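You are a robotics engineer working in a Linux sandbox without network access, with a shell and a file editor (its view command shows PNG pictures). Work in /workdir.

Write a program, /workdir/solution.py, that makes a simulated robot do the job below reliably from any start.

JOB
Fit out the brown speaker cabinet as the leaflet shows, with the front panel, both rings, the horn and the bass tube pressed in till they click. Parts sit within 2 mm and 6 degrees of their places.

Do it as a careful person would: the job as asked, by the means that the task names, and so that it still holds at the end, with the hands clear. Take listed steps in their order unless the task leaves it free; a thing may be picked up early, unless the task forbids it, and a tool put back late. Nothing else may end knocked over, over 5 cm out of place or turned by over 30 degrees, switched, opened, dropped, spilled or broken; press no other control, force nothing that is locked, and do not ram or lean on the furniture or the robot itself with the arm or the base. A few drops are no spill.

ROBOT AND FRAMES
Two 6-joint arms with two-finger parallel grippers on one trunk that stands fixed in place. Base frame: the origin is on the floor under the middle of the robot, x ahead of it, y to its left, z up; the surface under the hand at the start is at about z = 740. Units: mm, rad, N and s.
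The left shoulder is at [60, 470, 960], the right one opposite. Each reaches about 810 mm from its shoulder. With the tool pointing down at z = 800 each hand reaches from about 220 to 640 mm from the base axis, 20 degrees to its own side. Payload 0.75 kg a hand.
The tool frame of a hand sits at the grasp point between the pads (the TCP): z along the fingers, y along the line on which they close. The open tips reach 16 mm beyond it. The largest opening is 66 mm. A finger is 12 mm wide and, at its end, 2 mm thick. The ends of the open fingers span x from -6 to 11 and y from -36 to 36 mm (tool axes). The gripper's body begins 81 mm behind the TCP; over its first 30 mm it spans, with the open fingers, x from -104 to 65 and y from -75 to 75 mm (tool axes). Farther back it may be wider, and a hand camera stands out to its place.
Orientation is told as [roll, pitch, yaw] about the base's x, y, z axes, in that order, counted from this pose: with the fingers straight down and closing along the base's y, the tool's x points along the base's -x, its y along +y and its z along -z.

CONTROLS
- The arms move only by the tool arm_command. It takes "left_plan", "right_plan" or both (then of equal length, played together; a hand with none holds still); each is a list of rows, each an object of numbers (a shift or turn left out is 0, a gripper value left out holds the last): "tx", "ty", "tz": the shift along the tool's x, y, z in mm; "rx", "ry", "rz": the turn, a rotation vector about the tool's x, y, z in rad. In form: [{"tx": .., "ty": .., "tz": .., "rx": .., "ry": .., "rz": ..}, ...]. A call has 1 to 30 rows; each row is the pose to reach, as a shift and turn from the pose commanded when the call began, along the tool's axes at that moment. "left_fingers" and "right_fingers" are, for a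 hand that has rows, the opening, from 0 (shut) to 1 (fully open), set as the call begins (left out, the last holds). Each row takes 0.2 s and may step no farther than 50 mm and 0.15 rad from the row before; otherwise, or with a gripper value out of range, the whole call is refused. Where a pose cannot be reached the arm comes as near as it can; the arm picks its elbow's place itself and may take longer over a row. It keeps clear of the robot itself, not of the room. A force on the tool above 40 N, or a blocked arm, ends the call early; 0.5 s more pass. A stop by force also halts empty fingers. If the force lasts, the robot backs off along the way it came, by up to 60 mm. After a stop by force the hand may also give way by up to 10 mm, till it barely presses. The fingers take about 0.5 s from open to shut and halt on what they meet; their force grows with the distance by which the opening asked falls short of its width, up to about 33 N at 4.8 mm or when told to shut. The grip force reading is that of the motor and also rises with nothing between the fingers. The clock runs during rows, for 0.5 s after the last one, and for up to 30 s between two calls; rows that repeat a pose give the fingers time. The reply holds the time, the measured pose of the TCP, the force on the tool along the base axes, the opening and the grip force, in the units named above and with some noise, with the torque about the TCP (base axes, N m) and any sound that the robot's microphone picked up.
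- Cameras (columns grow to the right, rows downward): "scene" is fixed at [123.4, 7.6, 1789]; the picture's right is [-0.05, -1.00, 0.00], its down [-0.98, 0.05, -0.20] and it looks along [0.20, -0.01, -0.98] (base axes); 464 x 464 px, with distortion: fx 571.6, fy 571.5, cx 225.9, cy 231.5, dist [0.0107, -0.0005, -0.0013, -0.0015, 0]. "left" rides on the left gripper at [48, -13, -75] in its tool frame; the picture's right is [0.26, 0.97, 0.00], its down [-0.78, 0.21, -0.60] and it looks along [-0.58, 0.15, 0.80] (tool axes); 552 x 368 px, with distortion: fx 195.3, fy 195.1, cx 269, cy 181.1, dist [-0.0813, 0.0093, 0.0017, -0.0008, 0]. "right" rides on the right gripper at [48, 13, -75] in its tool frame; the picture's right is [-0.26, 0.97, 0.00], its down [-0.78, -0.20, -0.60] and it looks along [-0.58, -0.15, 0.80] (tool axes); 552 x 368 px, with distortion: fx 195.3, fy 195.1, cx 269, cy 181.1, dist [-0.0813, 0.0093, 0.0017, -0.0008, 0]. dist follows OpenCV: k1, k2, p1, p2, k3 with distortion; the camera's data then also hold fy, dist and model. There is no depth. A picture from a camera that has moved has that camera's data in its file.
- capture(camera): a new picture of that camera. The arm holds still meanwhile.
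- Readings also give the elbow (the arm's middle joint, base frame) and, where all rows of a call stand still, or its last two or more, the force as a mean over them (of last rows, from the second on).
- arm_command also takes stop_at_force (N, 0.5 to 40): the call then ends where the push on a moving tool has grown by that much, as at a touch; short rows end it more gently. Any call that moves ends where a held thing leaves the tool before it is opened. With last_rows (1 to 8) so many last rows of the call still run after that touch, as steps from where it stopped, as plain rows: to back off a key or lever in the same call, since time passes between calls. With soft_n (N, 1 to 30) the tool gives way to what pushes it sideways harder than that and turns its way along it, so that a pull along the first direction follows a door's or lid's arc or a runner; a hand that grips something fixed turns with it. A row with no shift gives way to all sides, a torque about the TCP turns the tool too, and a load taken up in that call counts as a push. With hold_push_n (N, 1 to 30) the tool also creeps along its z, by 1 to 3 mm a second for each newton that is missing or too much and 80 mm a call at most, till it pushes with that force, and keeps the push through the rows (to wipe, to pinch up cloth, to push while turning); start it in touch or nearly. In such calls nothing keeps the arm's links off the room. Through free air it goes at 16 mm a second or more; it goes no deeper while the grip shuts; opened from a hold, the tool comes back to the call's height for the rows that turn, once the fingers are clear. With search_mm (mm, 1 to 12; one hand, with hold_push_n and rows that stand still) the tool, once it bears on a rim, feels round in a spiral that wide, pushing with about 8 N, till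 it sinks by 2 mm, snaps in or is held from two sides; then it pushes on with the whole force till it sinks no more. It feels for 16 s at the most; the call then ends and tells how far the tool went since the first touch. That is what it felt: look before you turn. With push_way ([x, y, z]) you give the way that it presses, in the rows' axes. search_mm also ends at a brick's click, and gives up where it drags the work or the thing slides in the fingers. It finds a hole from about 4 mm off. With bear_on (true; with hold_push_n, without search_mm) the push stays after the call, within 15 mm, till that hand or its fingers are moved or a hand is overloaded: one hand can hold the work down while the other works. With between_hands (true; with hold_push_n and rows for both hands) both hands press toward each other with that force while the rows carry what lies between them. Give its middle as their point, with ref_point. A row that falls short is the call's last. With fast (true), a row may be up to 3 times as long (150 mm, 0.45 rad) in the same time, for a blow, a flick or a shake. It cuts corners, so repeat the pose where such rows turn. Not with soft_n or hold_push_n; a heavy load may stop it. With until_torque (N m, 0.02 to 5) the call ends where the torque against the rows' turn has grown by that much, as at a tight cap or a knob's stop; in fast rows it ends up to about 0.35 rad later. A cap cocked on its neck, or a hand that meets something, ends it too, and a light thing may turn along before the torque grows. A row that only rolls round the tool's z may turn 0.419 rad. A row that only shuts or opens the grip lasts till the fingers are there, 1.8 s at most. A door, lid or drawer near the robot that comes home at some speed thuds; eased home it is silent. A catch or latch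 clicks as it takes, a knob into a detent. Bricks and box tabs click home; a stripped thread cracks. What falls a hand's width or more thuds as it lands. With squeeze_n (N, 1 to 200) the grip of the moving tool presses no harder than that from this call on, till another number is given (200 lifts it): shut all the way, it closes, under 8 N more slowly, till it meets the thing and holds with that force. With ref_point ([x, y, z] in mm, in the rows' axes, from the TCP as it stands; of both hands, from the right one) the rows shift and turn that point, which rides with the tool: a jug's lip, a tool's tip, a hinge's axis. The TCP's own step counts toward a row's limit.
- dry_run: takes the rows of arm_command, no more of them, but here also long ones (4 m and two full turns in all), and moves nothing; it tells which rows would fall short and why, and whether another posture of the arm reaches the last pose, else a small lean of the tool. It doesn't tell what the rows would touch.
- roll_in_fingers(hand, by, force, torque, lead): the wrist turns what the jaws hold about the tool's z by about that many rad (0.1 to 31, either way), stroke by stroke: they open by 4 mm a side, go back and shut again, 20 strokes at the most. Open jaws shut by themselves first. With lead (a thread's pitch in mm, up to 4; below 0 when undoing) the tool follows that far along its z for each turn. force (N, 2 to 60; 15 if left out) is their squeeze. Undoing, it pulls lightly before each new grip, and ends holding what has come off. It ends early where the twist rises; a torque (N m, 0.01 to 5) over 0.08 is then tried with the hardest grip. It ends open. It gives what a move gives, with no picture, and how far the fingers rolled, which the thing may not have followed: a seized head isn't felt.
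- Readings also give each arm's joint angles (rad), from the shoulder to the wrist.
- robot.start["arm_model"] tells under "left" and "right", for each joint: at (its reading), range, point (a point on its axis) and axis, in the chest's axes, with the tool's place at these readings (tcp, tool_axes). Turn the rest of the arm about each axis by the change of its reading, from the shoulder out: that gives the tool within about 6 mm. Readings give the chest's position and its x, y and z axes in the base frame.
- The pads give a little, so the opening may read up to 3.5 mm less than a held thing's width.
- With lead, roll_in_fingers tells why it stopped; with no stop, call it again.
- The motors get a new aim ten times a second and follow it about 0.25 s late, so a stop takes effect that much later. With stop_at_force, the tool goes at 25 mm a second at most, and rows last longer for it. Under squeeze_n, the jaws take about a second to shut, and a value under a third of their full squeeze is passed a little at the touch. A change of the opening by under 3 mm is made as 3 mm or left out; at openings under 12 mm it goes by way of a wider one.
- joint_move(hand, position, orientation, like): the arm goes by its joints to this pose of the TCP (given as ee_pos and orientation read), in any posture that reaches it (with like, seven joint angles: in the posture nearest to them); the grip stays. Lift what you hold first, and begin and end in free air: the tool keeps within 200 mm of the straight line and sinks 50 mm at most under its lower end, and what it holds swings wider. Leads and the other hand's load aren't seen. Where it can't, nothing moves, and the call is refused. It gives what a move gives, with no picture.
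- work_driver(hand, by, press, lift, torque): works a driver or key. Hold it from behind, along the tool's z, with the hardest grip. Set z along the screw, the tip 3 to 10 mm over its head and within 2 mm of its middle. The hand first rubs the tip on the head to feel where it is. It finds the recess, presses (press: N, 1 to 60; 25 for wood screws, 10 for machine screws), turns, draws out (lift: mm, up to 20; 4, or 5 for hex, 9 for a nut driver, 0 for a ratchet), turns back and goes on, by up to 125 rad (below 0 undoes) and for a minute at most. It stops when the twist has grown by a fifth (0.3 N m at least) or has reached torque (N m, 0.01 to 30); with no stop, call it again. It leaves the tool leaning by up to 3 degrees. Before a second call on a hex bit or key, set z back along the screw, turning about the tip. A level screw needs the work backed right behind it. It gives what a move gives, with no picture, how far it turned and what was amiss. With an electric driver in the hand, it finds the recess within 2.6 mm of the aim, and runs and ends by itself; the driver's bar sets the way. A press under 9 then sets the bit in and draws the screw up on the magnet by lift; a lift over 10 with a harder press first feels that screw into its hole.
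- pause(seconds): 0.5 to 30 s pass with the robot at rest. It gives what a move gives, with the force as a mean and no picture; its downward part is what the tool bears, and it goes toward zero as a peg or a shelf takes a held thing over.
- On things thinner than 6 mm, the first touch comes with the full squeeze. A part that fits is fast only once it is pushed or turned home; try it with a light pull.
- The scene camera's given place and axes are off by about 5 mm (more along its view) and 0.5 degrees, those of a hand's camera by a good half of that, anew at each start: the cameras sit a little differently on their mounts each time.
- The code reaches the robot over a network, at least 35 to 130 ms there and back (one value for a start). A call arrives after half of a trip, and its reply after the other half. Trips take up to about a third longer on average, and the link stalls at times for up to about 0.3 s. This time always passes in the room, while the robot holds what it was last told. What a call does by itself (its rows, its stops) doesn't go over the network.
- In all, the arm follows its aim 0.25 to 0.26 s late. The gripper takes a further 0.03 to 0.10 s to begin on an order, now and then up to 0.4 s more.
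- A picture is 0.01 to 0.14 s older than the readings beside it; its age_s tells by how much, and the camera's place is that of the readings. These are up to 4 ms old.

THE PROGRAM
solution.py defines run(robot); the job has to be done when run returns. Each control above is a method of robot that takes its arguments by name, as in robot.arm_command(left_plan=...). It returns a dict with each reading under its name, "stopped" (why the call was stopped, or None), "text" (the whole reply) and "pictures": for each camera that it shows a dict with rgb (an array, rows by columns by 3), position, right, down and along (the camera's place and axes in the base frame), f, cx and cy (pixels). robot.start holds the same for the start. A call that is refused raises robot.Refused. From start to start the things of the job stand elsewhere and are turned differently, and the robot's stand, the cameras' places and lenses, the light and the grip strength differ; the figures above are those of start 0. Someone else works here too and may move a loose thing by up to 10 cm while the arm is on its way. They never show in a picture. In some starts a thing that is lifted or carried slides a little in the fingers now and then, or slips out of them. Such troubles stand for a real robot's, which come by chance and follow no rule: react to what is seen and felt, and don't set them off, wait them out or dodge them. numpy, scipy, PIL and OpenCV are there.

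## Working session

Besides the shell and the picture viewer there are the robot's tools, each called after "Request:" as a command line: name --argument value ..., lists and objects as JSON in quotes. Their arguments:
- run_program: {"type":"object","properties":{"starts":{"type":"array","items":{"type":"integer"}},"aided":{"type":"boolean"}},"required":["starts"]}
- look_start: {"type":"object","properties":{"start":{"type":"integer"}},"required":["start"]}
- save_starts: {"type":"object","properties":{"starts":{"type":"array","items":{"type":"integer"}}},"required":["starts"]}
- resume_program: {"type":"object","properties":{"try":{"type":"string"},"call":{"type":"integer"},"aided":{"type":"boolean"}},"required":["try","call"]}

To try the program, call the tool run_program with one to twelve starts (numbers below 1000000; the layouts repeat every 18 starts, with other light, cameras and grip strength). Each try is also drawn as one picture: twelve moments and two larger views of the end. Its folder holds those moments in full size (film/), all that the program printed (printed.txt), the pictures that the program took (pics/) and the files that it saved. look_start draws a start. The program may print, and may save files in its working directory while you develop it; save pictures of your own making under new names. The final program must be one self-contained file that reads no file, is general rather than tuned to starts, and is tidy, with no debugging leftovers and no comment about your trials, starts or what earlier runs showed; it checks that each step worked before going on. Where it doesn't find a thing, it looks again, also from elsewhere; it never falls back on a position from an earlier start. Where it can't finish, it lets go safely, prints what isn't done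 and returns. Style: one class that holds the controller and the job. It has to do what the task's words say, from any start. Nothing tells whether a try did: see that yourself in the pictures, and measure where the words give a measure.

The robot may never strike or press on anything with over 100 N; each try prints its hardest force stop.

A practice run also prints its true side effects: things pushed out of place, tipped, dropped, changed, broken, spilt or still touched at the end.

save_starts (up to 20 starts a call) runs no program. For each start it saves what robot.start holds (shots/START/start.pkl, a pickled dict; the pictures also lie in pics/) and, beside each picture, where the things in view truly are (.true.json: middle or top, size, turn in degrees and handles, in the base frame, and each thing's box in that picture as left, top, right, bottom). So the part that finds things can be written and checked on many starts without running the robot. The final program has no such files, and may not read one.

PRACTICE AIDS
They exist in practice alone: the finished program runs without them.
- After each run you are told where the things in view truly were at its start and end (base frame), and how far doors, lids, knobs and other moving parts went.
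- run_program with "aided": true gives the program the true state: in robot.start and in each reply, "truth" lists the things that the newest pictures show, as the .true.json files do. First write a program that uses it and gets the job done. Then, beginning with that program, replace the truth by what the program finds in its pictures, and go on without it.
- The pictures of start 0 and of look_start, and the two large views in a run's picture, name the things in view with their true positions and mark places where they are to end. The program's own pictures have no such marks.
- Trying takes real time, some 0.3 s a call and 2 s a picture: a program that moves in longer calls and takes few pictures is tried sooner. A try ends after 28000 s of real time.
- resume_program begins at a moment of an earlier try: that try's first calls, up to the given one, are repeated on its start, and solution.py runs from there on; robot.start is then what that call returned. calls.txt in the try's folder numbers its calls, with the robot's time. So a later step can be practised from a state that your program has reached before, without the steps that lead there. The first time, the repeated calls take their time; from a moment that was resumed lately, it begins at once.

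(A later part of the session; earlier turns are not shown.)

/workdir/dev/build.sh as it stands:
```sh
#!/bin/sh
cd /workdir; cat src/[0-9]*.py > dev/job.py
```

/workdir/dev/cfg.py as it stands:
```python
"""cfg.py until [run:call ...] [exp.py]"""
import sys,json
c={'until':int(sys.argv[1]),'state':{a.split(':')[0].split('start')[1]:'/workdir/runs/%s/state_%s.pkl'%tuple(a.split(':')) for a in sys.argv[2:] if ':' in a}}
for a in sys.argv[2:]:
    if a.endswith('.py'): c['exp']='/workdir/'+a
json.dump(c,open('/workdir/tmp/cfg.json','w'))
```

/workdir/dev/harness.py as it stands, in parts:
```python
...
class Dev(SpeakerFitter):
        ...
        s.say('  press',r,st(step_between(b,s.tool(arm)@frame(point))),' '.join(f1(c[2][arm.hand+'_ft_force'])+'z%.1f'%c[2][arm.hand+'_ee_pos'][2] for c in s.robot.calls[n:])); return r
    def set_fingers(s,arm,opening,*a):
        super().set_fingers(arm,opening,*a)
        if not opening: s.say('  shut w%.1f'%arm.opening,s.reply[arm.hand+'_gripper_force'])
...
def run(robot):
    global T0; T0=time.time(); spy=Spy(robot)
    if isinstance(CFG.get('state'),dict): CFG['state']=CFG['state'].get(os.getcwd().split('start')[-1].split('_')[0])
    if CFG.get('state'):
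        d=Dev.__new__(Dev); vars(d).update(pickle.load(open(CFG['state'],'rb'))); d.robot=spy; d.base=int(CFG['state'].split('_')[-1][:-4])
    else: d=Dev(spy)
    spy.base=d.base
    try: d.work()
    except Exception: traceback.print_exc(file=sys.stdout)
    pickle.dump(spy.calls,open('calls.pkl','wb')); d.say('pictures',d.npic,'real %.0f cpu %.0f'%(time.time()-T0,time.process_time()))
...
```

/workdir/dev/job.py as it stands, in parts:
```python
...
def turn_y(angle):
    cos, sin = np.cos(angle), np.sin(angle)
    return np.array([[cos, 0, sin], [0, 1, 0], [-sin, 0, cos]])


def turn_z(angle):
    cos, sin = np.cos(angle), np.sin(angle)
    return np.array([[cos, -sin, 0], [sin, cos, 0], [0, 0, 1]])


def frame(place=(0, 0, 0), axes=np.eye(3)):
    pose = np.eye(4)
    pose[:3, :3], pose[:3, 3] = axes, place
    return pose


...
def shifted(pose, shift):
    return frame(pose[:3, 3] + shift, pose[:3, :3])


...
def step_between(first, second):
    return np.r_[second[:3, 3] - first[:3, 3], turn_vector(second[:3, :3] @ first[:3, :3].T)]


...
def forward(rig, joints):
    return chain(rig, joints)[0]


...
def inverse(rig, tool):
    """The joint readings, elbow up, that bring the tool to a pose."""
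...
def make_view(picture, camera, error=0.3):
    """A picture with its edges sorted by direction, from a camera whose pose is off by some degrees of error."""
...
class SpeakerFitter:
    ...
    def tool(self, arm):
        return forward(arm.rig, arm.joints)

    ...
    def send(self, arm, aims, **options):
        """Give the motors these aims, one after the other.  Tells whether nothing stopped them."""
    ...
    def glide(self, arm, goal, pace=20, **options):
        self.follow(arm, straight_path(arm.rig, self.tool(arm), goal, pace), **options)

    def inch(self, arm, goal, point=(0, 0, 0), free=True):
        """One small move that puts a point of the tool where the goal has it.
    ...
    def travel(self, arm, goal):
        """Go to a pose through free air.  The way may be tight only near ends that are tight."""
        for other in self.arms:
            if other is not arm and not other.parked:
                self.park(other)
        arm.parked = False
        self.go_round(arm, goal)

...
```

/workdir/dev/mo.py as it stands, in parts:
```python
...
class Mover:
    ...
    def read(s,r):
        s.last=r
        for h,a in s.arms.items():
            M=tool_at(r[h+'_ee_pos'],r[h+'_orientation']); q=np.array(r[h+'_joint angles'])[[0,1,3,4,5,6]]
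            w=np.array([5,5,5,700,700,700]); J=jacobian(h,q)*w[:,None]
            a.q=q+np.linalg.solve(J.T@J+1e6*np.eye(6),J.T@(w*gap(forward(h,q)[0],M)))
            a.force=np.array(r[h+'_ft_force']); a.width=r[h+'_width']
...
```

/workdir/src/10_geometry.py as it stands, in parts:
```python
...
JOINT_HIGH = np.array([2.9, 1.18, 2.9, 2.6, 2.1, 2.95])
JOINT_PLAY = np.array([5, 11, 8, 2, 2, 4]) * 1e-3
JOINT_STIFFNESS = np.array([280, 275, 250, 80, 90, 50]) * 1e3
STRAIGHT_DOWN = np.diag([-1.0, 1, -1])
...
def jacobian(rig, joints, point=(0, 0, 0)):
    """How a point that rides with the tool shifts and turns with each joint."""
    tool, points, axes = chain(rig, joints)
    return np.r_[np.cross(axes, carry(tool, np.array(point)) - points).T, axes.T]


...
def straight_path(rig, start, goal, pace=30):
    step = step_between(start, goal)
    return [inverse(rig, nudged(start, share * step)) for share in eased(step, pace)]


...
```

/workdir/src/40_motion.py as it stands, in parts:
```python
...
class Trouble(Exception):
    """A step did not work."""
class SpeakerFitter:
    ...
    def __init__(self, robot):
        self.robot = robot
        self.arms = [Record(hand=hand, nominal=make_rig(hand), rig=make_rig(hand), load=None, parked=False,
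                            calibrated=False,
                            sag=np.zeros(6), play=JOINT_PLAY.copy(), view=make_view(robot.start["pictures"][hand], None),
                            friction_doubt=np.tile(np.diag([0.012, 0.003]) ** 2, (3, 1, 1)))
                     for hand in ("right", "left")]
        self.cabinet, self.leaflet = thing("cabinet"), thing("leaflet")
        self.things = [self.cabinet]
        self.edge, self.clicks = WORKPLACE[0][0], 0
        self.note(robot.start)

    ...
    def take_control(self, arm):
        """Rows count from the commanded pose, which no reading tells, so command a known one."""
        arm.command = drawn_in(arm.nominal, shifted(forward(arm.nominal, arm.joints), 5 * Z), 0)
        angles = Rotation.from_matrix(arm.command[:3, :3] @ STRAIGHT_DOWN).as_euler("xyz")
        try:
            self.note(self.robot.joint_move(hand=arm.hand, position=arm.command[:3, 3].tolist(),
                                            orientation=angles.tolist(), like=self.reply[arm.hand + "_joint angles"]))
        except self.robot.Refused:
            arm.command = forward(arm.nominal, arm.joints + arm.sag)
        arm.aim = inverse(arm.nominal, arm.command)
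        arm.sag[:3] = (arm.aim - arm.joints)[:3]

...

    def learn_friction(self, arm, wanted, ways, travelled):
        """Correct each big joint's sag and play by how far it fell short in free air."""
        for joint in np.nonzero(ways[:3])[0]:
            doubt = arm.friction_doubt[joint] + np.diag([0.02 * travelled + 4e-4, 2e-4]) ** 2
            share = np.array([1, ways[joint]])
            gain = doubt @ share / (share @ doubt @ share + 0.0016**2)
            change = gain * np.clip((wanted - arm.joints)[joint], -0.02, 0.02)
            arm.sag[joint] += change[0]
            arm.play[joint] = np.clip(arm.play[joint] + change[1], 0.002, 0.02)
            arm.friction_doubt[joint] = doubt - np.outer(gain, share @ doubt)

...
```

Request:
resume_program --try "020_start40" --call 64

```text
start 40: the program ran to its end; ended at 309 s after 40 calls; force stops 0; side effects: none; picture: runs/025_start40/film.png
truly, at the start (base frame, mm): brown speaker cabinet middle [408.0, -143.0, 771.0], turned -93.0 degrees; green crossover board middle [298.0, 31.0, 751.0], turned -49.0 degrees; foam block middle [535.0, 155.0, 758.0], turned -144.0 degrees; cabinet brace middle [477.0, 61.0, 768.0], turned -99.0 degrees; cabinet brace middle [524.0, 53.0, 768.0], turned -99.0 degrees; woofer middle [293.0, -350.0, 756.0], turned 70.0 degrees; woofer middle [519.0, -353.0, 756.0], turned -142.0 degrees; tweeter middle [326.0, -419.0, 752.0], turned 106.0 degrees; grey front panel middle [429.0, -266.0, 748.0], turned -88.0 degrees; silver trim ring middle [322.0, -45.0, 745.0], turned -94.0 degrees; silver trim ring middle [421.0, -33.0, 745.0], turned 65.0 degrees; red tweeter horn middle [518.0, -40.0, 747.0], turned 96.0 degrees; black bass tube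 middle [395.0, 80.0, 754.0], turned -109.0 degrees; brace stand middle [500.0, 57.0, 748.0], turned -99.0 degrees; black heat sink middle [375.0, 245.0, 758.0], turned -82.0 degrees; red fuse middle [310.0, 295.0, 756.0], turned -90.0 degrees
truly, at the end (base frame, mm): brown speaker cabinet middle [408.0, -143.0, 771.0], turned -93.0 degrees; green crossover board middle [298.0, 31.0, 751.0], turned -49.0 degrees; foam block middle [535.0, 155.0, 758.0], turned -144.0 degrees; cabinet brace middle [477.0, 61.0, 768.0], turned -99.0 degrees; cabinet brace middle [524.0, 53.0, 768.0], turned -99.0 degrees; woofer middle [293.0, -350.0, 756.0], turned 70.0 degrees; woofer middle [519.0, -353.0, 756.0], turned -142.0 degrees; tweeter middle [326.0, -419.0, 752.0], turned 106.0 degrees; grey front panel middle [429.0, -266.0, 748.0], turned -88.0 degrees; silver trim ring middle [322.0, -45.0, 745.0], turned -94.0 degrees; silver trim ring middle [421.0, -33.0, 745.0], turned 65.0 degrees; red tweeter horn middle [518.0, -40.0, 747.0], turned 96.0 degrees; black bass tube middle [395.0, 80.0, 754.0], turned -109.0 degrees; speaker leaflet middle [631.0, -120.0, 887.0], turned -90.0 degrees; brace stand middle [500.0, 57.0, 748.0], turned -99.0 degrees; mixer chassis middle [375.0, 580.0, 764.0], turned -90.0 degrees
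0.1      0.1 -10.3  -3.9  -4.1  -3.2   8.5 | [-2.  -1.6 -6.8] 205.1
20x0.1      0.4  -9.3  -2.9  -4.7  -2.9   8.6 | [-1.7 -1.3 -6. ] 209.7
20x0.1      0.1  -8.9  -4.2  -4.4  -3.3   8.2 | [-2.1 -1.6 -6.2] 214.3
20x0.1     -0.0  -7.3  -4.2  -4.4  -4.5   6.1 | [-2.2 -1.7 -5.5] 218.8
20x0.1     -0.1  -7.6  -3.7  -4.1  -2.6   7.7 | [-1.9 -1.3 -5.4] 223.4
20x0.1     -0.1  -7.1  -5.2  -4.9  -4.3   8.3 | [-2.5 -1.9 -5.7] 228.0
20x0.25     0.1 -14.3 -12.4  -2.7  -0.8   4.1 | [ -3.4  -3.6 -11.5] 232.6
20x0.25    -0.3 -20.2 -16.6  -0.3   2.2   0.1 | [ -3.9  -4.4 -15.6] 237.2
20x0.25     0.2 -24.6 -19.3   0.2   5.3  -3.4 | [ -3.9  -4.9 -18.7] 241.7
20x0.25     0.2 -29.0 -20.4  -0.1   4.8  -3.4 | [ -4.3  -5.2 -21.3] 246.3
20x0.25    -0.1 -30.6 -22.1  -0.2   3.8  -3.7 | [ -4.8  -5.6 -22.7] 250.9
20x0.25    -0.2 -31.7 -21.0   0.6   1.4  -3.8 | [ -4.6  -5.6 -23. ] 255.4
20x0.25    -0.4 -32.0 -22.7   0.5   3.5  -2.6 | [ -4.7  -5.4 -23.6] 260.0
20x0.5     -0.1 -20.5  -4.4  -3.2  -2.2   4.8 | [ -2.1  -1.8 -12.3] 264.6
20x0.5      0.2  -9.1  -3.4  -4.5  -2.8   5.8 | [-1.8 -1.3 -6.1] 269.2
20x0.5     -0.0  -5.3  -2.5  -4.9  -3.8   6.9 | [-1.8 -1.  -3.9] 273.8
20x0.5      0.3  -3.5  -5.6  -4.5  -1.8   5.1 | [-1.9 -1.6 -3.8] 278.3
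20x0.5      0.3  -4.5  -5.5  -3.5  -1.1   5.1 | [-1.8 -1.6 -4.2] 282.9
20x0.5      0.5  -1.4  -8.7  -3.0  -1.0   6.2 | [-2.2 -2.4 -3.6] 287.5
20x0.5      0.4  -6.6  -4.5  -3.8  -4.8   4.7 | [-2.2 -2.3 -5.1] 292.1
5x1         0.4 -14.8  -9.9  -0.9   5.6   0.2 | [ -2.4  -2.8 -10.5] 293.7
5x1         0.1 -21.8 -15.8   1.6   3.6  -4.2 | [ -4.   -5.2 -15.9] 295.2
5x1         0.3 -29.2 -20.2   0.7   2.4  -2.5 | [ -5.5  -7.  -21.1] 296.8
5x1         0.2 -31.1 -22.3   1.6   2.7  -4.7 | [ -5.8  -7.6 -22.7] 298.4
5x1         0.2 -31.3 -22.3   0.5   2.3  -2.7 | [ -5.8  -7.4 -22.8] 300.0
5x1         0.0 -30.8 -23.3   0.5   3.3  -2.3 | [ -5.9  -7.2 -23. ] 301.5
5x1         0.1 -30.2 -21.6   0.3   4.1  -2.8 | [ -5.3  -6.4 -22.2] 303.1
1x5        -0.1 -23.4 -14.5  -2.0  -1.6   1.3 | [ -4.5  -5.1 -16.7] 303.9
1x5         0.5 -16.6  -8.0  -4.4  -0.7   5.7 | [ -2.9  -2.9 -11.2] 304.6
1x5         0.1  -9.9  -6.6  -3.5   1.3   5.2 | [-2.1 -1.8 -7.3] 305.4
1x5         0.3  -7.0  -4.6  -4.2  -0.3   6.0 | [-1.8 -1.4 -5.2] 306.2
1x5         0.5  -3.6  -5.9  -3.2  -0.8   8.2 | [-1.7 -1.8 -3.9] 306.9
1x5         0.7  -3.7  -5.9  -4.4  -1.2   6.1 | [-1.8 -1.9 -3.9] 307.7
1x5         0.5  -4.4  -5.4  -3.3  -1.5   5.4 | [-1.8 -1.9 -4.1] 308.5
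 104   308s pictures 22 real 97 cpu 1
```

```bash
cd /workdir; grep -h -E "lower|load|seated|sight cab" runs/020_start36/printed.txt runs/022_start36/printed.txt | cut -c1-170 | head -60; cat dev/t_joint.py
```

```text
  66   196s   lower left -0.5 calls 3 miss [0.4 -0.3 0.5][-0.1 -0.0 0.2] F [1.0 -1.2 1.8]
  70   200s   load q0.81 n98 chg [-0.1 -0.0 1.1][0.7 0.2 0.4] w5.0 T[467.0 206.0 792.0] y-94.0 t1 z[768.0, 815.0]
  72   205s   sight cabinet  q0.78 n796 [0.5 0.0 0.5][0.1 -0.0 0.0] T[386.0 9.0 771.0] y-84.0 t0 z[740.0, 802.0]
  72   205s   load q0.79 n98 chg [-0.2 0.3 1.0][-0.5 -0.2 0.5] w5.0 T[319.0 4.0 851.0] y-83.0 t1 z[827.0, 875.0]
  79   211s   sight cabinet  q0.80 n726 [-0.2 0.2 -0.2][-0.0 0.0 0.1] T[386.0 9.0 771.0] y-84.0 t0 z[740.0, 802.0]
  79   211s   load q0.75 n99 chg [0.2 -0.0 0.2][-0.1 0.2 0.3] w5.0 T[321.0 2.0 831.0] y-83.0 t0 z[807.0, 854.0]
  85   216s   sight cabinet  q0.78 n735 [0.0 -0.1 -0.0][0.0 -0.1 -0.0] T[386.0 9.0 771.0] y-84.0 t0 z[740.0, 802.0]
  85   216s   load q0.74 n97 chg [-0.3 0.1 0.4][-0.1 -0.2 0.3] w5.0 T[320.0 2.0 832.0] y-83.0 t0 z[808.0, 855.0]
  91   220s   sight cabinet  q0.80 n720 [0.0 -0.1 0.6][-0.0 -0.1 0.1] T[386.0 9.0 771.0] y-84.0 t0 z[740.0, 802.0]
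  91   220s   load q0.73 n95 chg [-0.0 0.0 0.3][0.1 0.0 -0.1] w5.0 T[320.0 2.0 832.0] y-83.0 t0 z[808.0, 855.0]
  95   224s   lower left 0.1 calls 4 miss [-1.3 0.9 -0.1][0.0 0.0 0.3] F [-1.5 3.9 0.7]
 101   228s   sight cabinet  q0.78 n701 [-0.0 0.3 -1.0][0.1 -0.0 -0.0] T[386.0 9.0 771.0] y-84.0 t0 z[740.0, 802.0]
 101   228s   load q0.80 n95 chg [-0.2 0.0 0.1][0.0 -0.1 0.0] w5.0 T[318.0 2.0 823.0] y-83.0 t0 z[799.0, 847.0]
 106   232s   sight cabinet  q0.79 n701 [-0.4 0.3 -0.0][-0.0 -0.0 -0.2] T[386.0 9.0 771.0] y-84.0 t0 z[740.0, 802.0]
 106   232s   load q0.74 n95 chg [0.1 -0.1 0.1][0.1 0.2 0.2] w5.0 T[320.0 3.0 822.0] y-83.0 t0 z[799.0, 846.0]
 112   236s   sight cabinet  q0.80 n690 [-0.1 0.0 0.7][-0.1 -0.1 -0.3] T[385.0 9.0 771.0] y-84.0 t0 z[740.0, 802.0]
 112   236s   load q0.76 n97 chg [-0.2 -0.0 -0.2][0.0 -0.3 0.0] w5.0 T[320.0 3.0 821.0] y-83.0 t0 z[797.0, 844.0]
 117   241s   lower left 37.6 calls 5 miss [-0.5 1.8 -37.6][0.7 -0.2 0.0] F [-3.9 5.5 2.8]
 120   244s   sight cabinet  q0.78 n880 [0.1 0.2 -0.3][0.0 0.2 0.0] T[386.0 9.0 771.0] y-84.0 t0 z[740.0, 802.0]
 120   244s   seated q0.99 n57 [0.1 0.0 0.4][-0.1 0.1 0.2]
 133   259s   lower left -1.0 calls 3 miss [-0.2 0.3 1.0][-0.2 -0.3 0.0] F [-3.5 2.1 1.4]
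 139   265s   load q0.81 n101 chg [-0.6 -0.0 1.0][0.6 -0.6 0.5] w5.0 T[514.0 202.0 793.0] y-94.0 t0 z[770.0, 817.0]
 141   269s   sight cabinet  q0.80 n977 [0.6 0.2 -0.2][0.0 0.1 -0.1] T[386.0 9.0 771.0] y-84.0 t0 z[740.0, 802.0]
 141   269s   load q0.76 n103 chg [0.6 0.1 1.6][-0.0 1.0 0.2] w5.0 T[419.0 13.0 853.0] y-84.0 t1 z[829.0, 878.0]
 148   276s   sight cabinet  q0.81 n906 [-0.2 -0.1 -0.4][0.0 0.0 0.0] T[386.0 9.0 771.0] y-84.0 t0 z[740.0, 802.0]
 148   276s   load q0.81 n105 chg [-0.7 0.2 0.8][-0.2 -0.5 0.1] w5.0 T[421.0 12.0 832.0] y-84.0 t0 z[809.0, 856.0]
 154   280s   sight cabinet  q0.82 n855 [-0.3 -0.3 0.4][-0.1 0.0 0.0] T[386.0 9.0 771.0] y-84.0 t0 z[740.0, 802.0]
 154   280s   load q0.72 n102 chg [-0.1 0.2 1.5][-0.1 0.3 0.1] w5.0 T[420.0 14.0 830.0] y-84.0 t1 z[806.0, 853.0]
 160   285s   sight cabinet  q0.82 n888 [0.1 0.2 0.2][0.1 -0.0 -0.0] T[386.0 9.0 771.0] y-84.0 t0 z[740.0, 802.0]
 160   285s   load q0.77 n103 chg [-0.2 0.0 0.4][0.1 -0.1 0.1] w5.0 T[420.0 14.0 833.0] y-84.0 t0 z[809.0, 856.0]
 163   288s   lower left 0.2 calls 3 miss [0.9 0.6 -0.2][0.0 0.0 0.5] F [2.2 -4.4 8.4]
 169   292s   sight cabinet  q0.77 n819 [-0.2 0.1 -0.4][0.1 -0.0 0.0] T[386.0 9.0 771.0] y-84.0 t0 z[740.0, 802.0]
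 169   292s   load q0.74 n99 chg [2.9 -0.3 0.0][1.1 4.8 -0.2] w5.0 T[419.0 15.0 823.0] y-84.0 t5 z[797.0, 849.0]
 175   297s   sight cabinet  q0.79 n807 [0.1 0.7 0.4][-0.1 -0.1 0.4] T[385.0 10.0 771.0] y-84.0 t0 z[740.0, 802.0]
 175   297s   load q0.69 n106 chg [-1.5 0.1 -0.6][-0.7 -1.7 1.4] w5.0 T[419.0 14.0 822.0] y-84.0 t1 z[798.0, 846.0]
 181   302s   sight cabinet  q0.81 n830 [-0.4 2.9 0.1][0.0 -0.0 1.2] T[385.0 13.0 771.0] y-83.0 t0 z[740.0, 802.0]
 181   302s   load q0.75 n105 chg [1.7 -0.1 0.3][0.6 1.8 -1.4] w5.0 T[420.0 16.0 822.0] y-82.0 t2 z[797.0, 846.0]
 187   307s   sight cabinet  q0.79 n808 [-0.0 2.2 -0.5][-0.0 0.0 0.7] T[385.0 15.0 771.0] y-82.0 t0 z[740.0, 802.0]
 187   307s   load q0.69 n105 chg [-0.0 0.1 0.6][0.1 0.0 -0.1] w5.0 T[418.0 20.0 823.0] y-82.0 t0 z[799.0, 846.0]
 204   321s   lower left -2.3 calls 17 miss [-0.9 0.3 2.3][-0.2 -0.2 0.2] F [-1.2 0.8 0.6]
 207   325s   sight cabinet  q0.80 n754 [-0.1 0.9 0.3][-0.1 -0.1 0.4] T[385.0 17.0 771.0] y-82.0 t0 z[740.0, 802.0]
 207   325s   seated q0.99 n49 [-0.1 -0.0 -0.1][-0.2 -0.1 0.2]
 218   342s   lower left 0.2 calls 3 miss [-2.0 0.0 -0.2][0.3 -0.2 0.1] F [-4.3 0.8 0.6]
 235   360s   lower left -1.1 calls 3 miss [0.6 -0.4 1.1][-0.2 -0.3 0.4] F [0.3 0.7 2.1]
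 255   381s   lower left 0.3 calls 3 miss [0.0 -0.5 -0.3][0.3 0.2 -0.2] F [0.0 0.5 0.5]
 271   399s   lower left -0.5 calls 3 miss [-0.4 0.7 0.5][-0.1 -0.0 -0.3] F [-3.6 1.9 2.0]
from dbg import *
import sys
def trace(run,a,b,hand):
    C=pickle.load(open(f'/workdir/runs/{run}/calls.pkl','rb')); rig=make_rig(hand); cmd=None; last=None; out=[]
    for i,(name,kw,r) in enumerate(C,1):
        if name=='joint_move' and kw['hand']==hand: cmd=frame(kw['position'],Rotation.from_euler('xyz',kw['orientation']).as_matrix()@STRAIGHT_DOWN)
        if name=='arm_command' and hand+'_plan' in kw:
            w=kw[hand+'_plan'][-1]; cmd=cmd@frame([w['tx'],w['ty'],w['tz']],turn([w['rx'],w['ry'],w['rz']]))
            q=np.array(r[hand+'_joint angles'])[[0,1,3,4,5,6]]; miss=step_between(forward(rig,q),toolof(r,hand)); wt=np.repeat([5e-3,.7],3); J=jacobian(rig,q)*wt[:,None]; q=q+np.linalg.solve(J.T@J+np.eye(6),J.T@(wt*miss))
            aim=inverse(rig,cmd)
            if last is not None and a<=i<=b: print(i,len(kw[hand+'_plan']),'daim',((aim-last[0])*1e3).round(0),'dq',((q-last[1])*1e3).round(1),'lag',((aim-q)*1e3).round(1),'tau/K',(-jacobian(rig,q).T@np.r_[r[hand+'_ft_force'],np.multiply(r[hand+'_ft_torque'],1e3)]/JOINT_STIFFNESS*1e3).round(1),'t%.2f'%r['clock'])
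            last=aim,q
if __name__=='__main__': trace(sys.argv[1],int(sys.argv[2]),int(sys.argv[3]),sys.argv[4])
```

```bash
cd /workdir; cat > tmp/e5.py <<'EOF'
def work(s):
    arm=s.arms[0]; np.set_printoptions(precision=1,suppress=True,linewidth=220); pt=np.array([0,0,30.]); LOG=[]
    def err(G): return step_between(G@frame(pt),s.tool(arm)@frame(pt))
    for P0 in (frame([420,-100,860],turn_y(-0.3)@STRAIGHT_DOWN),frame([330,-140,860],turn_z(1.2)@STRAIGHT_DOWN),frame([480,-60,860],turn_z(0.7)@turn_y(-0.5)@STRAIGHT_DOWN)):
        for mode in ('plain1x5','plain1x2.5','plain3x1','A','plain1x5','plain1x2.5','plain3x1','A'):
            s.travel(arm,shifted(P0,75*Z)); s.glide(arm,shifted(P0,45*Z)); E=[]
            for k in range(9):
                if mode=='A':
                    G=shifted(P0,(40-4*k)*Z); s.inch(arm,G,pt)
                else:
                    n,d=mode[5:].split('x'); n=int(n); d=float(d); C=arm.command if k else forward(arm.nominal,arm.aim+arm.play*np.sign(inverse(arm.rig,shifted(s.tool(arm),-Z))-arm.joints)*[0,1,1,0,0,0])
                    s.send(arm,[inverse(arm.nominal,shifted(C,-d*(i+1)*Z)) for i in range(n)]); G=P0
                E.append(np.r_[err(G),(arm.aim-arm.joints)*1e3])
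            E=np.array(E); LOG.append((mode,E)); print('%-10s'%mode,'x',E[:,0],'y',E[:,1],'sd lag',np.diff(E[2:,6:],axis=0).std(0)/1.41)
    pickle.dump(LOG,open('log.pkl','wb'))
Dev.work=work
EOF
python3 dev/cfg.py 12 020_start40:64 tmp/e5.py
```

```text
(no output)
```

Request:
resume_program --try "020_start40" --call 64

```text
start 40: the program ran to its end; ended at 488 s after 269 calls; force stops 0; side effects: none; picture: runs/026_start40/film.png
truly, at the start (base frame, mm): brown speaker cabinet middle [408.0, -143.0, 771.0], turned -93.0 degrees; green crossover board middle [298.0, 31.0, 751.0], turned -49.0 degrees; foam block middle [535.0, 155.0, 758.0], turned -144.0 degrees; cabinet brace middle [477.0, 61.0, 768.0], turned -99.0 degrees; cabinet brace middle [524.0, 53.0, 768.0], turned -99.0 degrees; woofer middle [293.0, -350.0, 756.0], turned 70.0 degrees; woofer middle [519.0, -353.0, 756.0], turned -142.0 degrees; tweeter middle [326.0, -419.0, 752.0], turned 106.0 degrees; grey front panel middle [429.0, -266.0, 748.0], turned -88.0 degrees; silver trim ring middle [322.0, -45.0, 745.0], turned -94.0 degrees; silver trim ring middle [421.0, -33.0, 745.0], turned 65.0 degrees; red tweeter horn middle [518.0, -40.0, 747.0], turned 96.0 degrees; black bass tube middle [395.0, 80.0, 754.0], turned -109.0 degrees; brace stand middle [500.0, 57.0, 748.0], turned -99.0 degrees; black heat sink middle [375.0, 245.0, 758.0], turned -82.0 degrees; red fuse middle [310.0, 295.0, 756.0], turned -90.0 degrees
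truly, at the end (base frame, mm): brown speaker cabinet middle [408.0, -143.0, 771.0], turned -93.0 degrees; green crossover board middle [298.0, 31.0, 751.0], turned -49.0 degrees; foam block middle [535.0, 155.0, 758.0], turned -144.0 degrees; cabinet brace middle [477.0, 61.0, 768.0], turned -99.0 degrees; cabinet brace middle [524.0, 53.0, 768.0], turned -99.0 degrees; woofer middle [293.0, -350.0, 756.0], turned 70.0 degrees; tweeter middle [326.0, -419.0, 752.0], turned 106.0 degrees; grey front panel middle [429.0, -266.0, 748.0], turned -88.0 degrees; silver trim ring middle [322.0, -45.0, 745.0], turned -94.0 degrees; silver trim ring middle [421.0, -33.0, 745.0], turned 65.0 degrees; red tweeter horn middle [518.0, -40.0, 747.0], turned 96.0 degrees; black bass tube middle [395.0, 80.0, 754.0], turned -109.0 degrees; speaker leaflet middle [631.0, -120.0, 887.0], turned -90.0 degrees; brace stand middle [500.0, 57.0, 748.0], turned -99.0 degrees; mixer chassis middle [375.0, 580.0, 764.0], turned -90.0 degrees; blue capacitor middle [305.0, 415.0, 756.0], turned -55.0 degrees
1.8 1.7 0.9 1.2 1.2 1.  0.8 1.  1. ] sd lag [0.3 0.5 0.5 0.5 0.7 0.6]
plain3x1   x [-1.1 -0.8 -1.3 -1.5 -1.2 -0.9 -0.9 -1.  -0.9] y [0.9 1.3 0.6 0.5 0.8 0.7 1.3 0.8 0.7] sd lag [0.2 1.3 1.2 0.3 1.1 0.6]
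A          x [ 0.9  0.6  0.1 -0.4  2.2  0.1 -0.3  1.4  2.1] y [ 0.5  1.1  0.6  0.7  3.3  0.8  0.  -0.5  1.3] sd lag [ 3.9  7.5 10.6  1.4  4.2  3.2]
plain1x5   x [2.2 2.2 2.5 1.8 1.6 1.9 2.3 2.1 2.1] y [0.7 0.7 1.3 0.1 0.1 0.6 0.8 0.7 0.5] sd lag [0.2 1.7 2.3 0.2 1.  0.1]
plain1x2.5 x [2.1 1.7 1.9 1.5 1.6 1.7 1.6 1.4 1.3] y [ 0.8  0.   0.3 -0.3 -0.2 -0.1 -0.1 -0.3 -0.4] sd lag [0.1 0.7 1.  0.3 0.9 0.1]
plain3x1   x [-0.6 -0.2 -0.3 -0.2 -0.2 -0.6 -0.5 -0.4 -0.6] y [0.3 0.8 0.7 1.  0.7 0.8 0.9 0.8 0.7] sd lag [0.3 0.8 0.6 0.1 0.9 0.1]
A          x [ 0.9  0.7  0.  -0.   0.5 -0.2  0.7  1.  -0. ] y [ 0.3  0.8  0.1 -0.   0.9  0.9 -0.4  1.2  0.1] sd lag [2.  4.3 9.4 1.3 2.1 1.8]
plain1x5   x [1.4 1.5 1.7 1.3 1.4 1.3 0.8 0.4 0.9] y [ 0.2  0.1  0.2 -0.1  0.  -0.3 -1.  -1.4 -1. ] sd lag [0.2 1.1 1.6 0.4 0.9 0.1]
plain1x2.5 x [ 0.1 -0.2  0.2  0.   0.4  0.7  0.2  0.1  0.4] y [0.5 0.2 0.5 0.3 0.6 1.2 0.5 0.4 0.5] sd lag [0.1 1.2 1.4 0.1 0.3 0. ]
plain3x1   x [1.  1.  1.6 1.2 0.7 1.  1.5 1.4 1.1] y [1.1 1.1 1.5 1.1 0.4 0.4 1.2 1.1 0.6] sd lag [0.2 1.  1.5 0.1 0.8 0.2]
A          x [ 0.6  0.7  0.3  0.8  0.2  0.9  0.   1.  -0. ] y [ 0.4  1.   0.   1.1  0.5  1.1 -0.   1.3  0.1] sd lag [1.8 4.9 2.9 0.5 3.5 0.3]
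plain1x5   x [-1.8 -1.9 -1.6 -1.8 -1.4 -1.6 -2.6 -2.2 -2.1] y [2.  1.9 2.2 2.2 2.6 2.2 1.8 2.  1.9] sd lag [0.2 1.  2.1 0.9 1.1 1.3]
plain1x2.5 x [2.6 2.6 2.7 2.7 2.9 3.  2.4 2.1 2. ] y [0.9 0.6 0.9 0.9 1.3 1.3 0.8 0.8 0.7] sd lag [0.2 0.5 1.1 0.6 0.6 1.2]
plain3x1   x [2.2 2.5 1.9 2.  1.6 1.4 1.4 1.8 1.5] y [1.2 1.5 1.3 1.6 1.  1.3 1.2 1.8 1.9] sd lag [0.2 0.9 1.9 0.3 1.3 0.5]
A          x [-0.9  0.7  0.4 -0.3 -0.2  2.1  1.  -0.   1.8] y [ 0.4  1.5  1.3  0.4  0.4  1.8  0.1 -0.6  2. ] sd lag [2.8 1.3 9.1 0.8 2.5 0.9]
plain1x5   x [1.7 1.6 1.4 1.8 1.1 1.8 1.6 1.5 1.9] y [1.8 1.9 2.  2.5 2.4 2.9 2.5 2.9 3.1] sd lag [0.3 1.8 2.6 0.4 1.7 0.6]
plain1x2.5 x [1.6 1.5 1.3 1.7 1.6 1.2 1.2 1.3 1.2] y [0.6 0.5 0.8 0.5 0.4 0.8 0.4 0.7 0.7] sd lag [0.3 1.4 1.2 0.6 1.  0.8]
plain3x1   x [1.3 1.3 0.9 0.2 0.1 0.6 1.  1.1 1.2] y [ 0.8  0.7  0.9  0.2 -0.1  0.3  0.8  1.   0.9] sd lag [0.1 0.9 1.6 0.3 1.8 0.4]
A          x [ 0.5  2.3  0.2 -0.8  1.4  1.9 -0.9 -0.3  1.4] y [ 1.2  1.8  1.  -0.7  0.2  0.1  0.1 -0.3  2.2] sd lag [5.2 1.2 7.6 4.2 5.8 3.5]
 333   488s pictures 22 real 218 cpu 2
```

```bash
cd /workdir; python3 - <<'EOF'
import re
p='src/10_geometry.py'; s=open(p).read()
s=s.replace('''JOINT_PLAY = np.array([5, 11, 8, 2, 2, 4]) * 1e-3
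''','''JOINT_PLAY = np.array([5, 12, 8, 2.5, 3, 4.5]) * 1e-3
JOINT_SAG = np.array([0.3, 12, 12, 2.5, 4, 1.5]) * 1e-3
JOINT_SCATTER = np.array([0.4, 1.5, 1.6, 0.6, 1.2, 0.8]) * 1e-3
REVERSAL_ERROR = np.array([0.2, 2, 1, 0.4, 0.6, 0.3])
''')
open(p,'w').write(s)
p='src/40_motion.py'; s=open(p).read()
a=s.index('    def learn_friction'); b=s.index('    def set_fingers')
s=s[:a]+'''    def learn_friction(self, arm, wanted, moved, travelled):
        """Correct the sag and the play of each joint that moved by how far it fell short in free air."""
        for joint in np.nonzero(moved)[0]:
            drift = np.array([JOINT_SAG[joint] * (2 * travelled + 0.03), JOINT_PLAY[joint] * (0.2 * travelled + 0.03)])
            doubt, share = arm.friction_doubt[joint] + np.diag(drift**2), np.array([1, arm.ways[joint]])
            gain = doubt @ share / (share @ doubt @ share + JOINT_SCATTER[joint] ** 2)
            change = gain * np.clip((wanted - arm.joints)[joint], -0.02, 0.02)
            arm.sag[joint] += change[0]
            arm.play[joint] = np.clip(arm.play[joint] + change[1], 0.001, 0.025)
            arm.friction_doubt[joint] = doubt - np.outer(gain, share @ doubt)

    def follow(self, arm, path):
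        """Go along joint angles, aiming ahead by what gravity and friction hold back."""
        start, aims = arm.joints, []
        for before, joints in zip([start, *path], path):
            arm.ways = np.where(np.abs(joints - before) > 1e-4, np.sign(joints - before), arm.ways)
            aims.append(joints + arm.sag + arm.play * arm.ways)
        if not self.send(arm, aims + aims[-1:]):
            raise Trouble(f"the {arm.hand} arm was stopped on its way")
        self.learn_friction(arm, path[-1], (arm.joints - start) * arm.ways > 0.005, norm(path[-1] - start))

    def glide(self, arm, goal, pace=20):
        self.follow(arm, straight_path(arm.rig, self.tool(arm), goal, pace))

    def miss(self, arm, goal, point):
        return step_between(self.tool(arm) @ frame(point), goal @ frame(point))

    def inch(self, arm, goal, point, free=True):
        """One small move that puts a point of the tool where the goal has it.

        A joint that turns back has to cross its friction and lands less exactly, so others stand in where they can.
        """
        weights = np.array([1, 1, 0.4, 70, 70, 70])
        slopes, miss = weights[:, None] * jacobian(arm.rig, arm.joints, point), weights * self.miss(arm, goal, point)
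        changes = (moving * np.linalg.lstsq(slopes * moving, miss)[0] for moving in product((0, 1), repeat=6))
        change = min(changes, key=lambda change: norm([*slopes @ change - miss, *REVERSAL_ERROR * (change * arm.ways < 0)]))
        wanted, arm.ways = arm.joints + change, np.where(change, np.sign(change), arm.ways)
        if self.send(arm, [np.where(change, wanted + arm.sag + arm.play * arm.ways, arm.aim)]) and free:
            self.learn_friction(arm, wanted, change, norm(change))

'''+s[b:]
s=s.replace('''                            calibrated=False,
                            sag=np.zeros(6), play=JOINT_PLAY.copy(), view=make_view(robot.start["pictures"][hand], None),
                            friction_doubt=np.tile(np.diag([0.012, 0.003]) ** 2, (3, 1, 1)))
''','''                            calibrated=False, view=make_view(robot.start["pictures"][hand], None),
                            ways=np.zeros(6), sag=np.zeros(6), play=JOINT_PLAY.copy(),
                            friction_doubt=[np.diag(sizes) ** 2 for sizes in zip(JOINT_SAG, JOINT_PLAY / 3)])
''')
s=s.replace("arm.sag[:3] = (arm.aim - arm.joints)[:3]","arm.sag[1:3] = (arm.aim - arm.joints)[1:3]")
open(p,'w').write(s)
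p='dev/harness.py'; s=open(p).read()
s=s.replace("    else: d=Dev(spy)\n","""    else: d=Dev(spy)
    for a in d.arms:
        if not hasattr(a,'ways'): a.ways=np.zeros(6); a.sag[0]=0; a.friction_doubt=[np.diag(z)**2 for z in zip(JOINT_SAG,JOINT_PLAY/3)]
""")
open(p,'w').write(s)
EOF
sh dev/build.sh
cat > tmp/e5.py <<'EOF'
def work(s):
    arm=s.arms[0]; np.set_printoptions(precision=1,suppress=True,linewidth=220); pt=np.array([0,0,30.]); LOG=[]; rng=np.random.default_rng(0)
    def err(G): return step_between(G@frame(pt),s.tool(arm)@frame(pt))
    for rep in range(3):
      for d in (2.5,4):
        for P0 in (frame([420,-100,860],turn_y(-0.3)@STRAIGHT_DOWN),frame([330,-140,860],turn_z(1.2)@STRAIGHT_DOWN),frame([480,-60,860],turn_z(0.7)@turn_y(-0.5)@STRAIGHT_DOWN)):
            s.travel(arm,shifted(P0,50*Z+rng.normal(size=3)*2)); s.glide(arm,shifted(P0,28*Z)); E=[np.r_[err(shifted(P0,28*Z)),arm.ways]]
            for k in range(7):
                G=shifted(P0,(28-d-d*k)*Z); s.inch(arm,G,pt); E.append(np.r_[err(G),arm.ways])
            E=np.array(E); LOG.append(E); print(d,'xy',norm(E[:,:2],axis=1),'z',E[1:,2],'rot',(1e3*norm(E[-1,3:6])).round(),'rev',(np.diff(E[:,6:],axis=0)!=0).sum(0))
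    A=np.array(LOG); print('rms by step',np.sqrt((A[:,:,:2]**2).sum(2).mean(0)).round(2).tolist(),arm.play*1e3,arm.sag*1e3)
    pickle.dump(LOG,open('log.pkl','wb'))
Dev.work=work
EOF
python3 dev/cfg.py 12 020_start40:64 tmp/e5.py
```

```text
(no output)
```

Request:
resume_program --try "020_start40" --call 64

```text
start 40: the program ran to its end; ended at 395 s after 172 calls; force stops 0; side effects: none; picture: runs/027_start40/film.png
truly, at the start (base frame, mm): brown speaker cabinet middle [408.0, -143.0, 771.0], turned -93.0 degrees; green crossover board middle [298.0, 31.0, 751.0], turned -49.0 degrees; foam block middle [535.0, 155.0, 758.0], turned -144.0 degrees; cabinet brace middle [477.0, 61.0, 768.0], turned -99.0 degrees; cabinet brace middle [524.0, 53.0, 768.0], turned -99.0 degrees; woofer middle [293.0, -350.0, 756.0], turned 70.0 degrees; woofer middle [519.0, -353.0, 756.0], turned -142.0 degrees; tweeter middle [326.0, -419.0, 752.0], turned 106.0 degrees; grey front panel middle [429.0, -266.0, 748.0], turned -88.0 degrees; silver trim ring middle [322.0, -45.0, 745.0], turned -94.0 degrees; silver trim ring middle [421.0, -33.0, 745.0], turned 65.0 degrees; red tweeter horn middle [518.0, -40.0, 747.0], turned 96.0 degrees; black bass tube middle [395.0, 80.0, 754.0], turned -109.0 degrees; brace stand middle [500.0, 57.0, 748.0], turned -99.0 degrees; black heat sink middle [375.0, 245.0, 758.0], turned -82.0 degrees; red fuse middle [310.0, 295.0, 756.0], turned -90.0 degrees
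truly, at the end (base frame, mm): brown speaker cabinet middle [408.0, -143.0, 771.0], turned -93.0 degrees; green crossover board middle [298.0, 31.0, 751.0], turned -49.0 degrees; foam block middle [535.0, 155.0, 758.0], turned -144.0 degrees; cabinet brace middle [477.0, 61.0, 768.0], turned -99.0 degrees; cabinet brace middle [524.0, 53.0, 768.0], turned -99.0 degrees; woofer middle [293.0, -350.0, 756.0], turned 70.0 degrees; tweeter middle [326.0, -419.0, 752.0], turned 106.0 degrees; grey front panel middle [429.0, -266.0, 748.0], turned -88.0 degrees; silver trim ring middle [322.0, -45.0, 745.0], turned -94.0 degrees; silver trim ring middle [421.0, -33.0, 745.0], turned 65.0 degrees; red tweeter horn middle [518.0, -40.0, 747.0], turned 96.0 degrees; black bass tube middle [395.0, 80.0, 754.0], turned -109.0 degrees; speaker leaflet middle [631.0, -120.0, 887.0], turned -90.0 degrees; brace stand middle [500.0, 57.0, 748.0], turned -99.0 degrees; mixer chassis middle [375.0, 580.0, 764.0], turned -90.0 degrees; blue capacitor middle [305.0, 415.0, 756.0], turned -55.0 degrees
2.5 xy [1.  0.6 1.4 1.7 0.5 1.2 0.6 0.7] z [-0.   0.4  0.3 -1.1 -0.3  1.3  0.2] rot 6.0 rev [1 0 0 0 0 0]
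2.5 xy [0.9 0.5 0.9 0.5 1.1 1.  0.2 0.2] z [-0.  -0.1 -0.3 -1.1 -0.6 -0.5  0.5] rot 4.0 rev [1 0 0 0 0 1]
2.5 xy [0.5 0.7 0.2 0.7 1.  1.  0.6 0.4] z [ 0.2 -1.3 -0.9  0.9 -0.1 -0.1  0.1] rot 3.0 rev [1 0 0 1 0 1]
4 xy [1.  0.2 0.6 0.4 1.3 0.8 0.5 0.4] z [ 0.5 -0.5  0.2 -0.9  0.8  0.8  0.2] rot 2.0 rev [3 0 0 0 0 0]
4 xy [0.8 1.  0.9 0.9 1.4 1.1 0.7 0.8] z [ 0.   0.7 -0.4 -1.6  0.4  0.1  0.5] rot 6.0 rev [1 0 0 1 0 0]
4 xy [1.8 1.1 1.5 1.1 0.4 0.5 0.4 0.3] z [ 0.2 -1.9  0.4  0.5  1.5  0.3  0.3] rot 5.0 rev [0 0 0 0 0 0]
2.5 xy [1.2 1.3 0.5 1.1 0.4 0.3 1.  0.5] z [ 1.  -0.2 -0.8  0.6 -0.  -1.6  0.1] rot 3.0 rev [1 0 0 0 0 0]
2.5 xy [2.1 1.2 0.4 0.4 0.2 0.4 1.5 0.7] z [-0.8 -0.2  0.3  0.7  0.3 -1.1 -1.1] rot 6.0 rev [2 0 0 1 0 2]
2.5 xy [1.4 1.2 0.6 0.9 0.4 0.8 1.  1. ] z [-1.7  0.1 -1.2  0.5  0.5  0.9  0.4] rot 2.0 rev [0 0 0 0 0 0]
4 xy [0.7 0.4 2.4 0.4 0.6 0.2 0.1 0.8] z [ 0.8 -0.4  0.4  0.3 -0.4  1.   0.3] rot 4.0 rev [2 0 0 0 0 0]
4 xy [0.4 1.  0.7 0.5 0.3 1.  1.5 0.7] z [ 0.2 -0.   0.1  0.   0.1 -0.8  0.1] rot 3.0 rev [0 0 0 0 0 1]
4 xy [3.8 0.2 0.4 0.7 0.3 0.5 1.  1. ] z [-0.7  1.3  0.3 -1.1 -0.   0.1 -1.1] rot 5.0 rev [3 0 0 0 0 0]
2.5 xy [0.6 0.7 0.5 1.  0.9 0.7 0.9 0.8] z [ 0.1  0.7 -0.2  0.3 -0.7  0.2  0.6] rot 8.0 rev [1 0 0 0 0 0]
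2.5 xy [1.2 0.9 0.2 0.5 0.9 0.4 0.5 0.6] z [ 0.5  0.3 -0.7 -0.1 -0.1  0.   0.3] rot 8.0 rev [3 0 0 0 0 2]
2.5 xy [2.1 1.2 0.1 0.4 0.2 0.9 0.8 1.3] z [-0.3  0.8 -0.3 -0.3 -0.1 -0.3 -0.1] rot 8.0 rev [1 0 0 0 0 0]
4 xy [1.4 0.1 0.6 0.8 0.7 0.3 0.4 0.1] z [ 1.3 -0.1 -0.1 -0.2  0.   0.2 -0.4] rot 3.0 rev [2 0 0 0 0 0]
4 xy [1.  0.6 0.3 0.5 1.  1.1 1.1 0.8] z [-0.2  0.7  0.4 -0.6  0.2  0.1 -0.1] rot 3.0 rev [3 0 0 0 0 0]
4 xy [1.4 2.4 2.3 1.7 2.5 1.1 0.3 1.5] z [-3.6 -4.3  1.6  2.7  1.  -0.3  1.5] rot 4.0 rev [1 0 0 1 0 1]
rms by step [1.51, 1.0, 1.04, 0.88, 0.97, 0.8, 0.83, 0.78] [ 5.6 10.8  9.   4.6  2.3  4.4] [ -0.9 -17.5 -15.7  -2.3  -1.5  -0.5]
 236   395s pictures 22 real 140 cpu 2
```

```bash
cd /workdir/dev; python3 t_joint.py 027_start40 1 40 right | cut -c1-125; echo; python3 t_joint.py 026_start40 1 36 right | cut -c1-125
```

```text
Traceback (most recent call last):
  File "/workdir/dev/t_joint.py", line 13, in <module>
    if __name__=='__main__': trace(sys.argv[1],int(sys.argv[2]),int(sys.argv[3]),sys.argv[4])
                             ~~~~~^^^^^^^^^^^^^^^^^^^^^^^^^^^^^^^^^^^^^^^^^^^^^^^^^^^^^^^^^^^
  File "/workdir/dev/t_joint.py", line 8, in trace
    w=kw[hand+'_plan'][-1]; cmd=cmd@frame([w['tx'],w['ty'],w['tz']],turn([w['rx'],w['ry'],w['rz']]))
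                                ~~~^~~~~~~~~~~~~~~~~~~~~~~~~~~~~~~~~~~~~~~~~~~~~~~~~~~~~~~~~~~~~~~~~
ValueError: matmul: Input operand 0 does not have enough dimensions (has 0, gufunc core with signature (n?,k),(k,m?)->(n?,m?) requires 1)
Traceback (most recent call last):
  File "/workdir/dev/t_joint.py", line 13, in <module>
    if __name__=='__main__': trace(sys.argv[1],int(sys.argv[2]),int(sys.argv[3]),sys.argv[4])
                             ~~~~~^^^^^^^^^^^^^^^^^^^^^^^^^^^^^^^^^^^^^^^^^^^^^^^^^^^^^^^^^^^
  File "/workdir/dev/t_joint.py", line 8, in trace
    w=kw[hand+'_plan'][-1]; cmd=cmd@frame([w['tx'],w['ty'],w['tz']],turn([w['rx'],w['ry'],w['rz']]))
                                ~~~^~~~~~~~~~~~~~~~~~~~~~~~~~~~~~~~~~~~~~~~~~~~~~~~~~~~~~~~~~~~~~~~~
ValueError: matmul: Input operand 0 does not have enough dimensions (has 0, gufunc core with signature (n?,k),(k,m?)->(n?,m?) requires 1)
```

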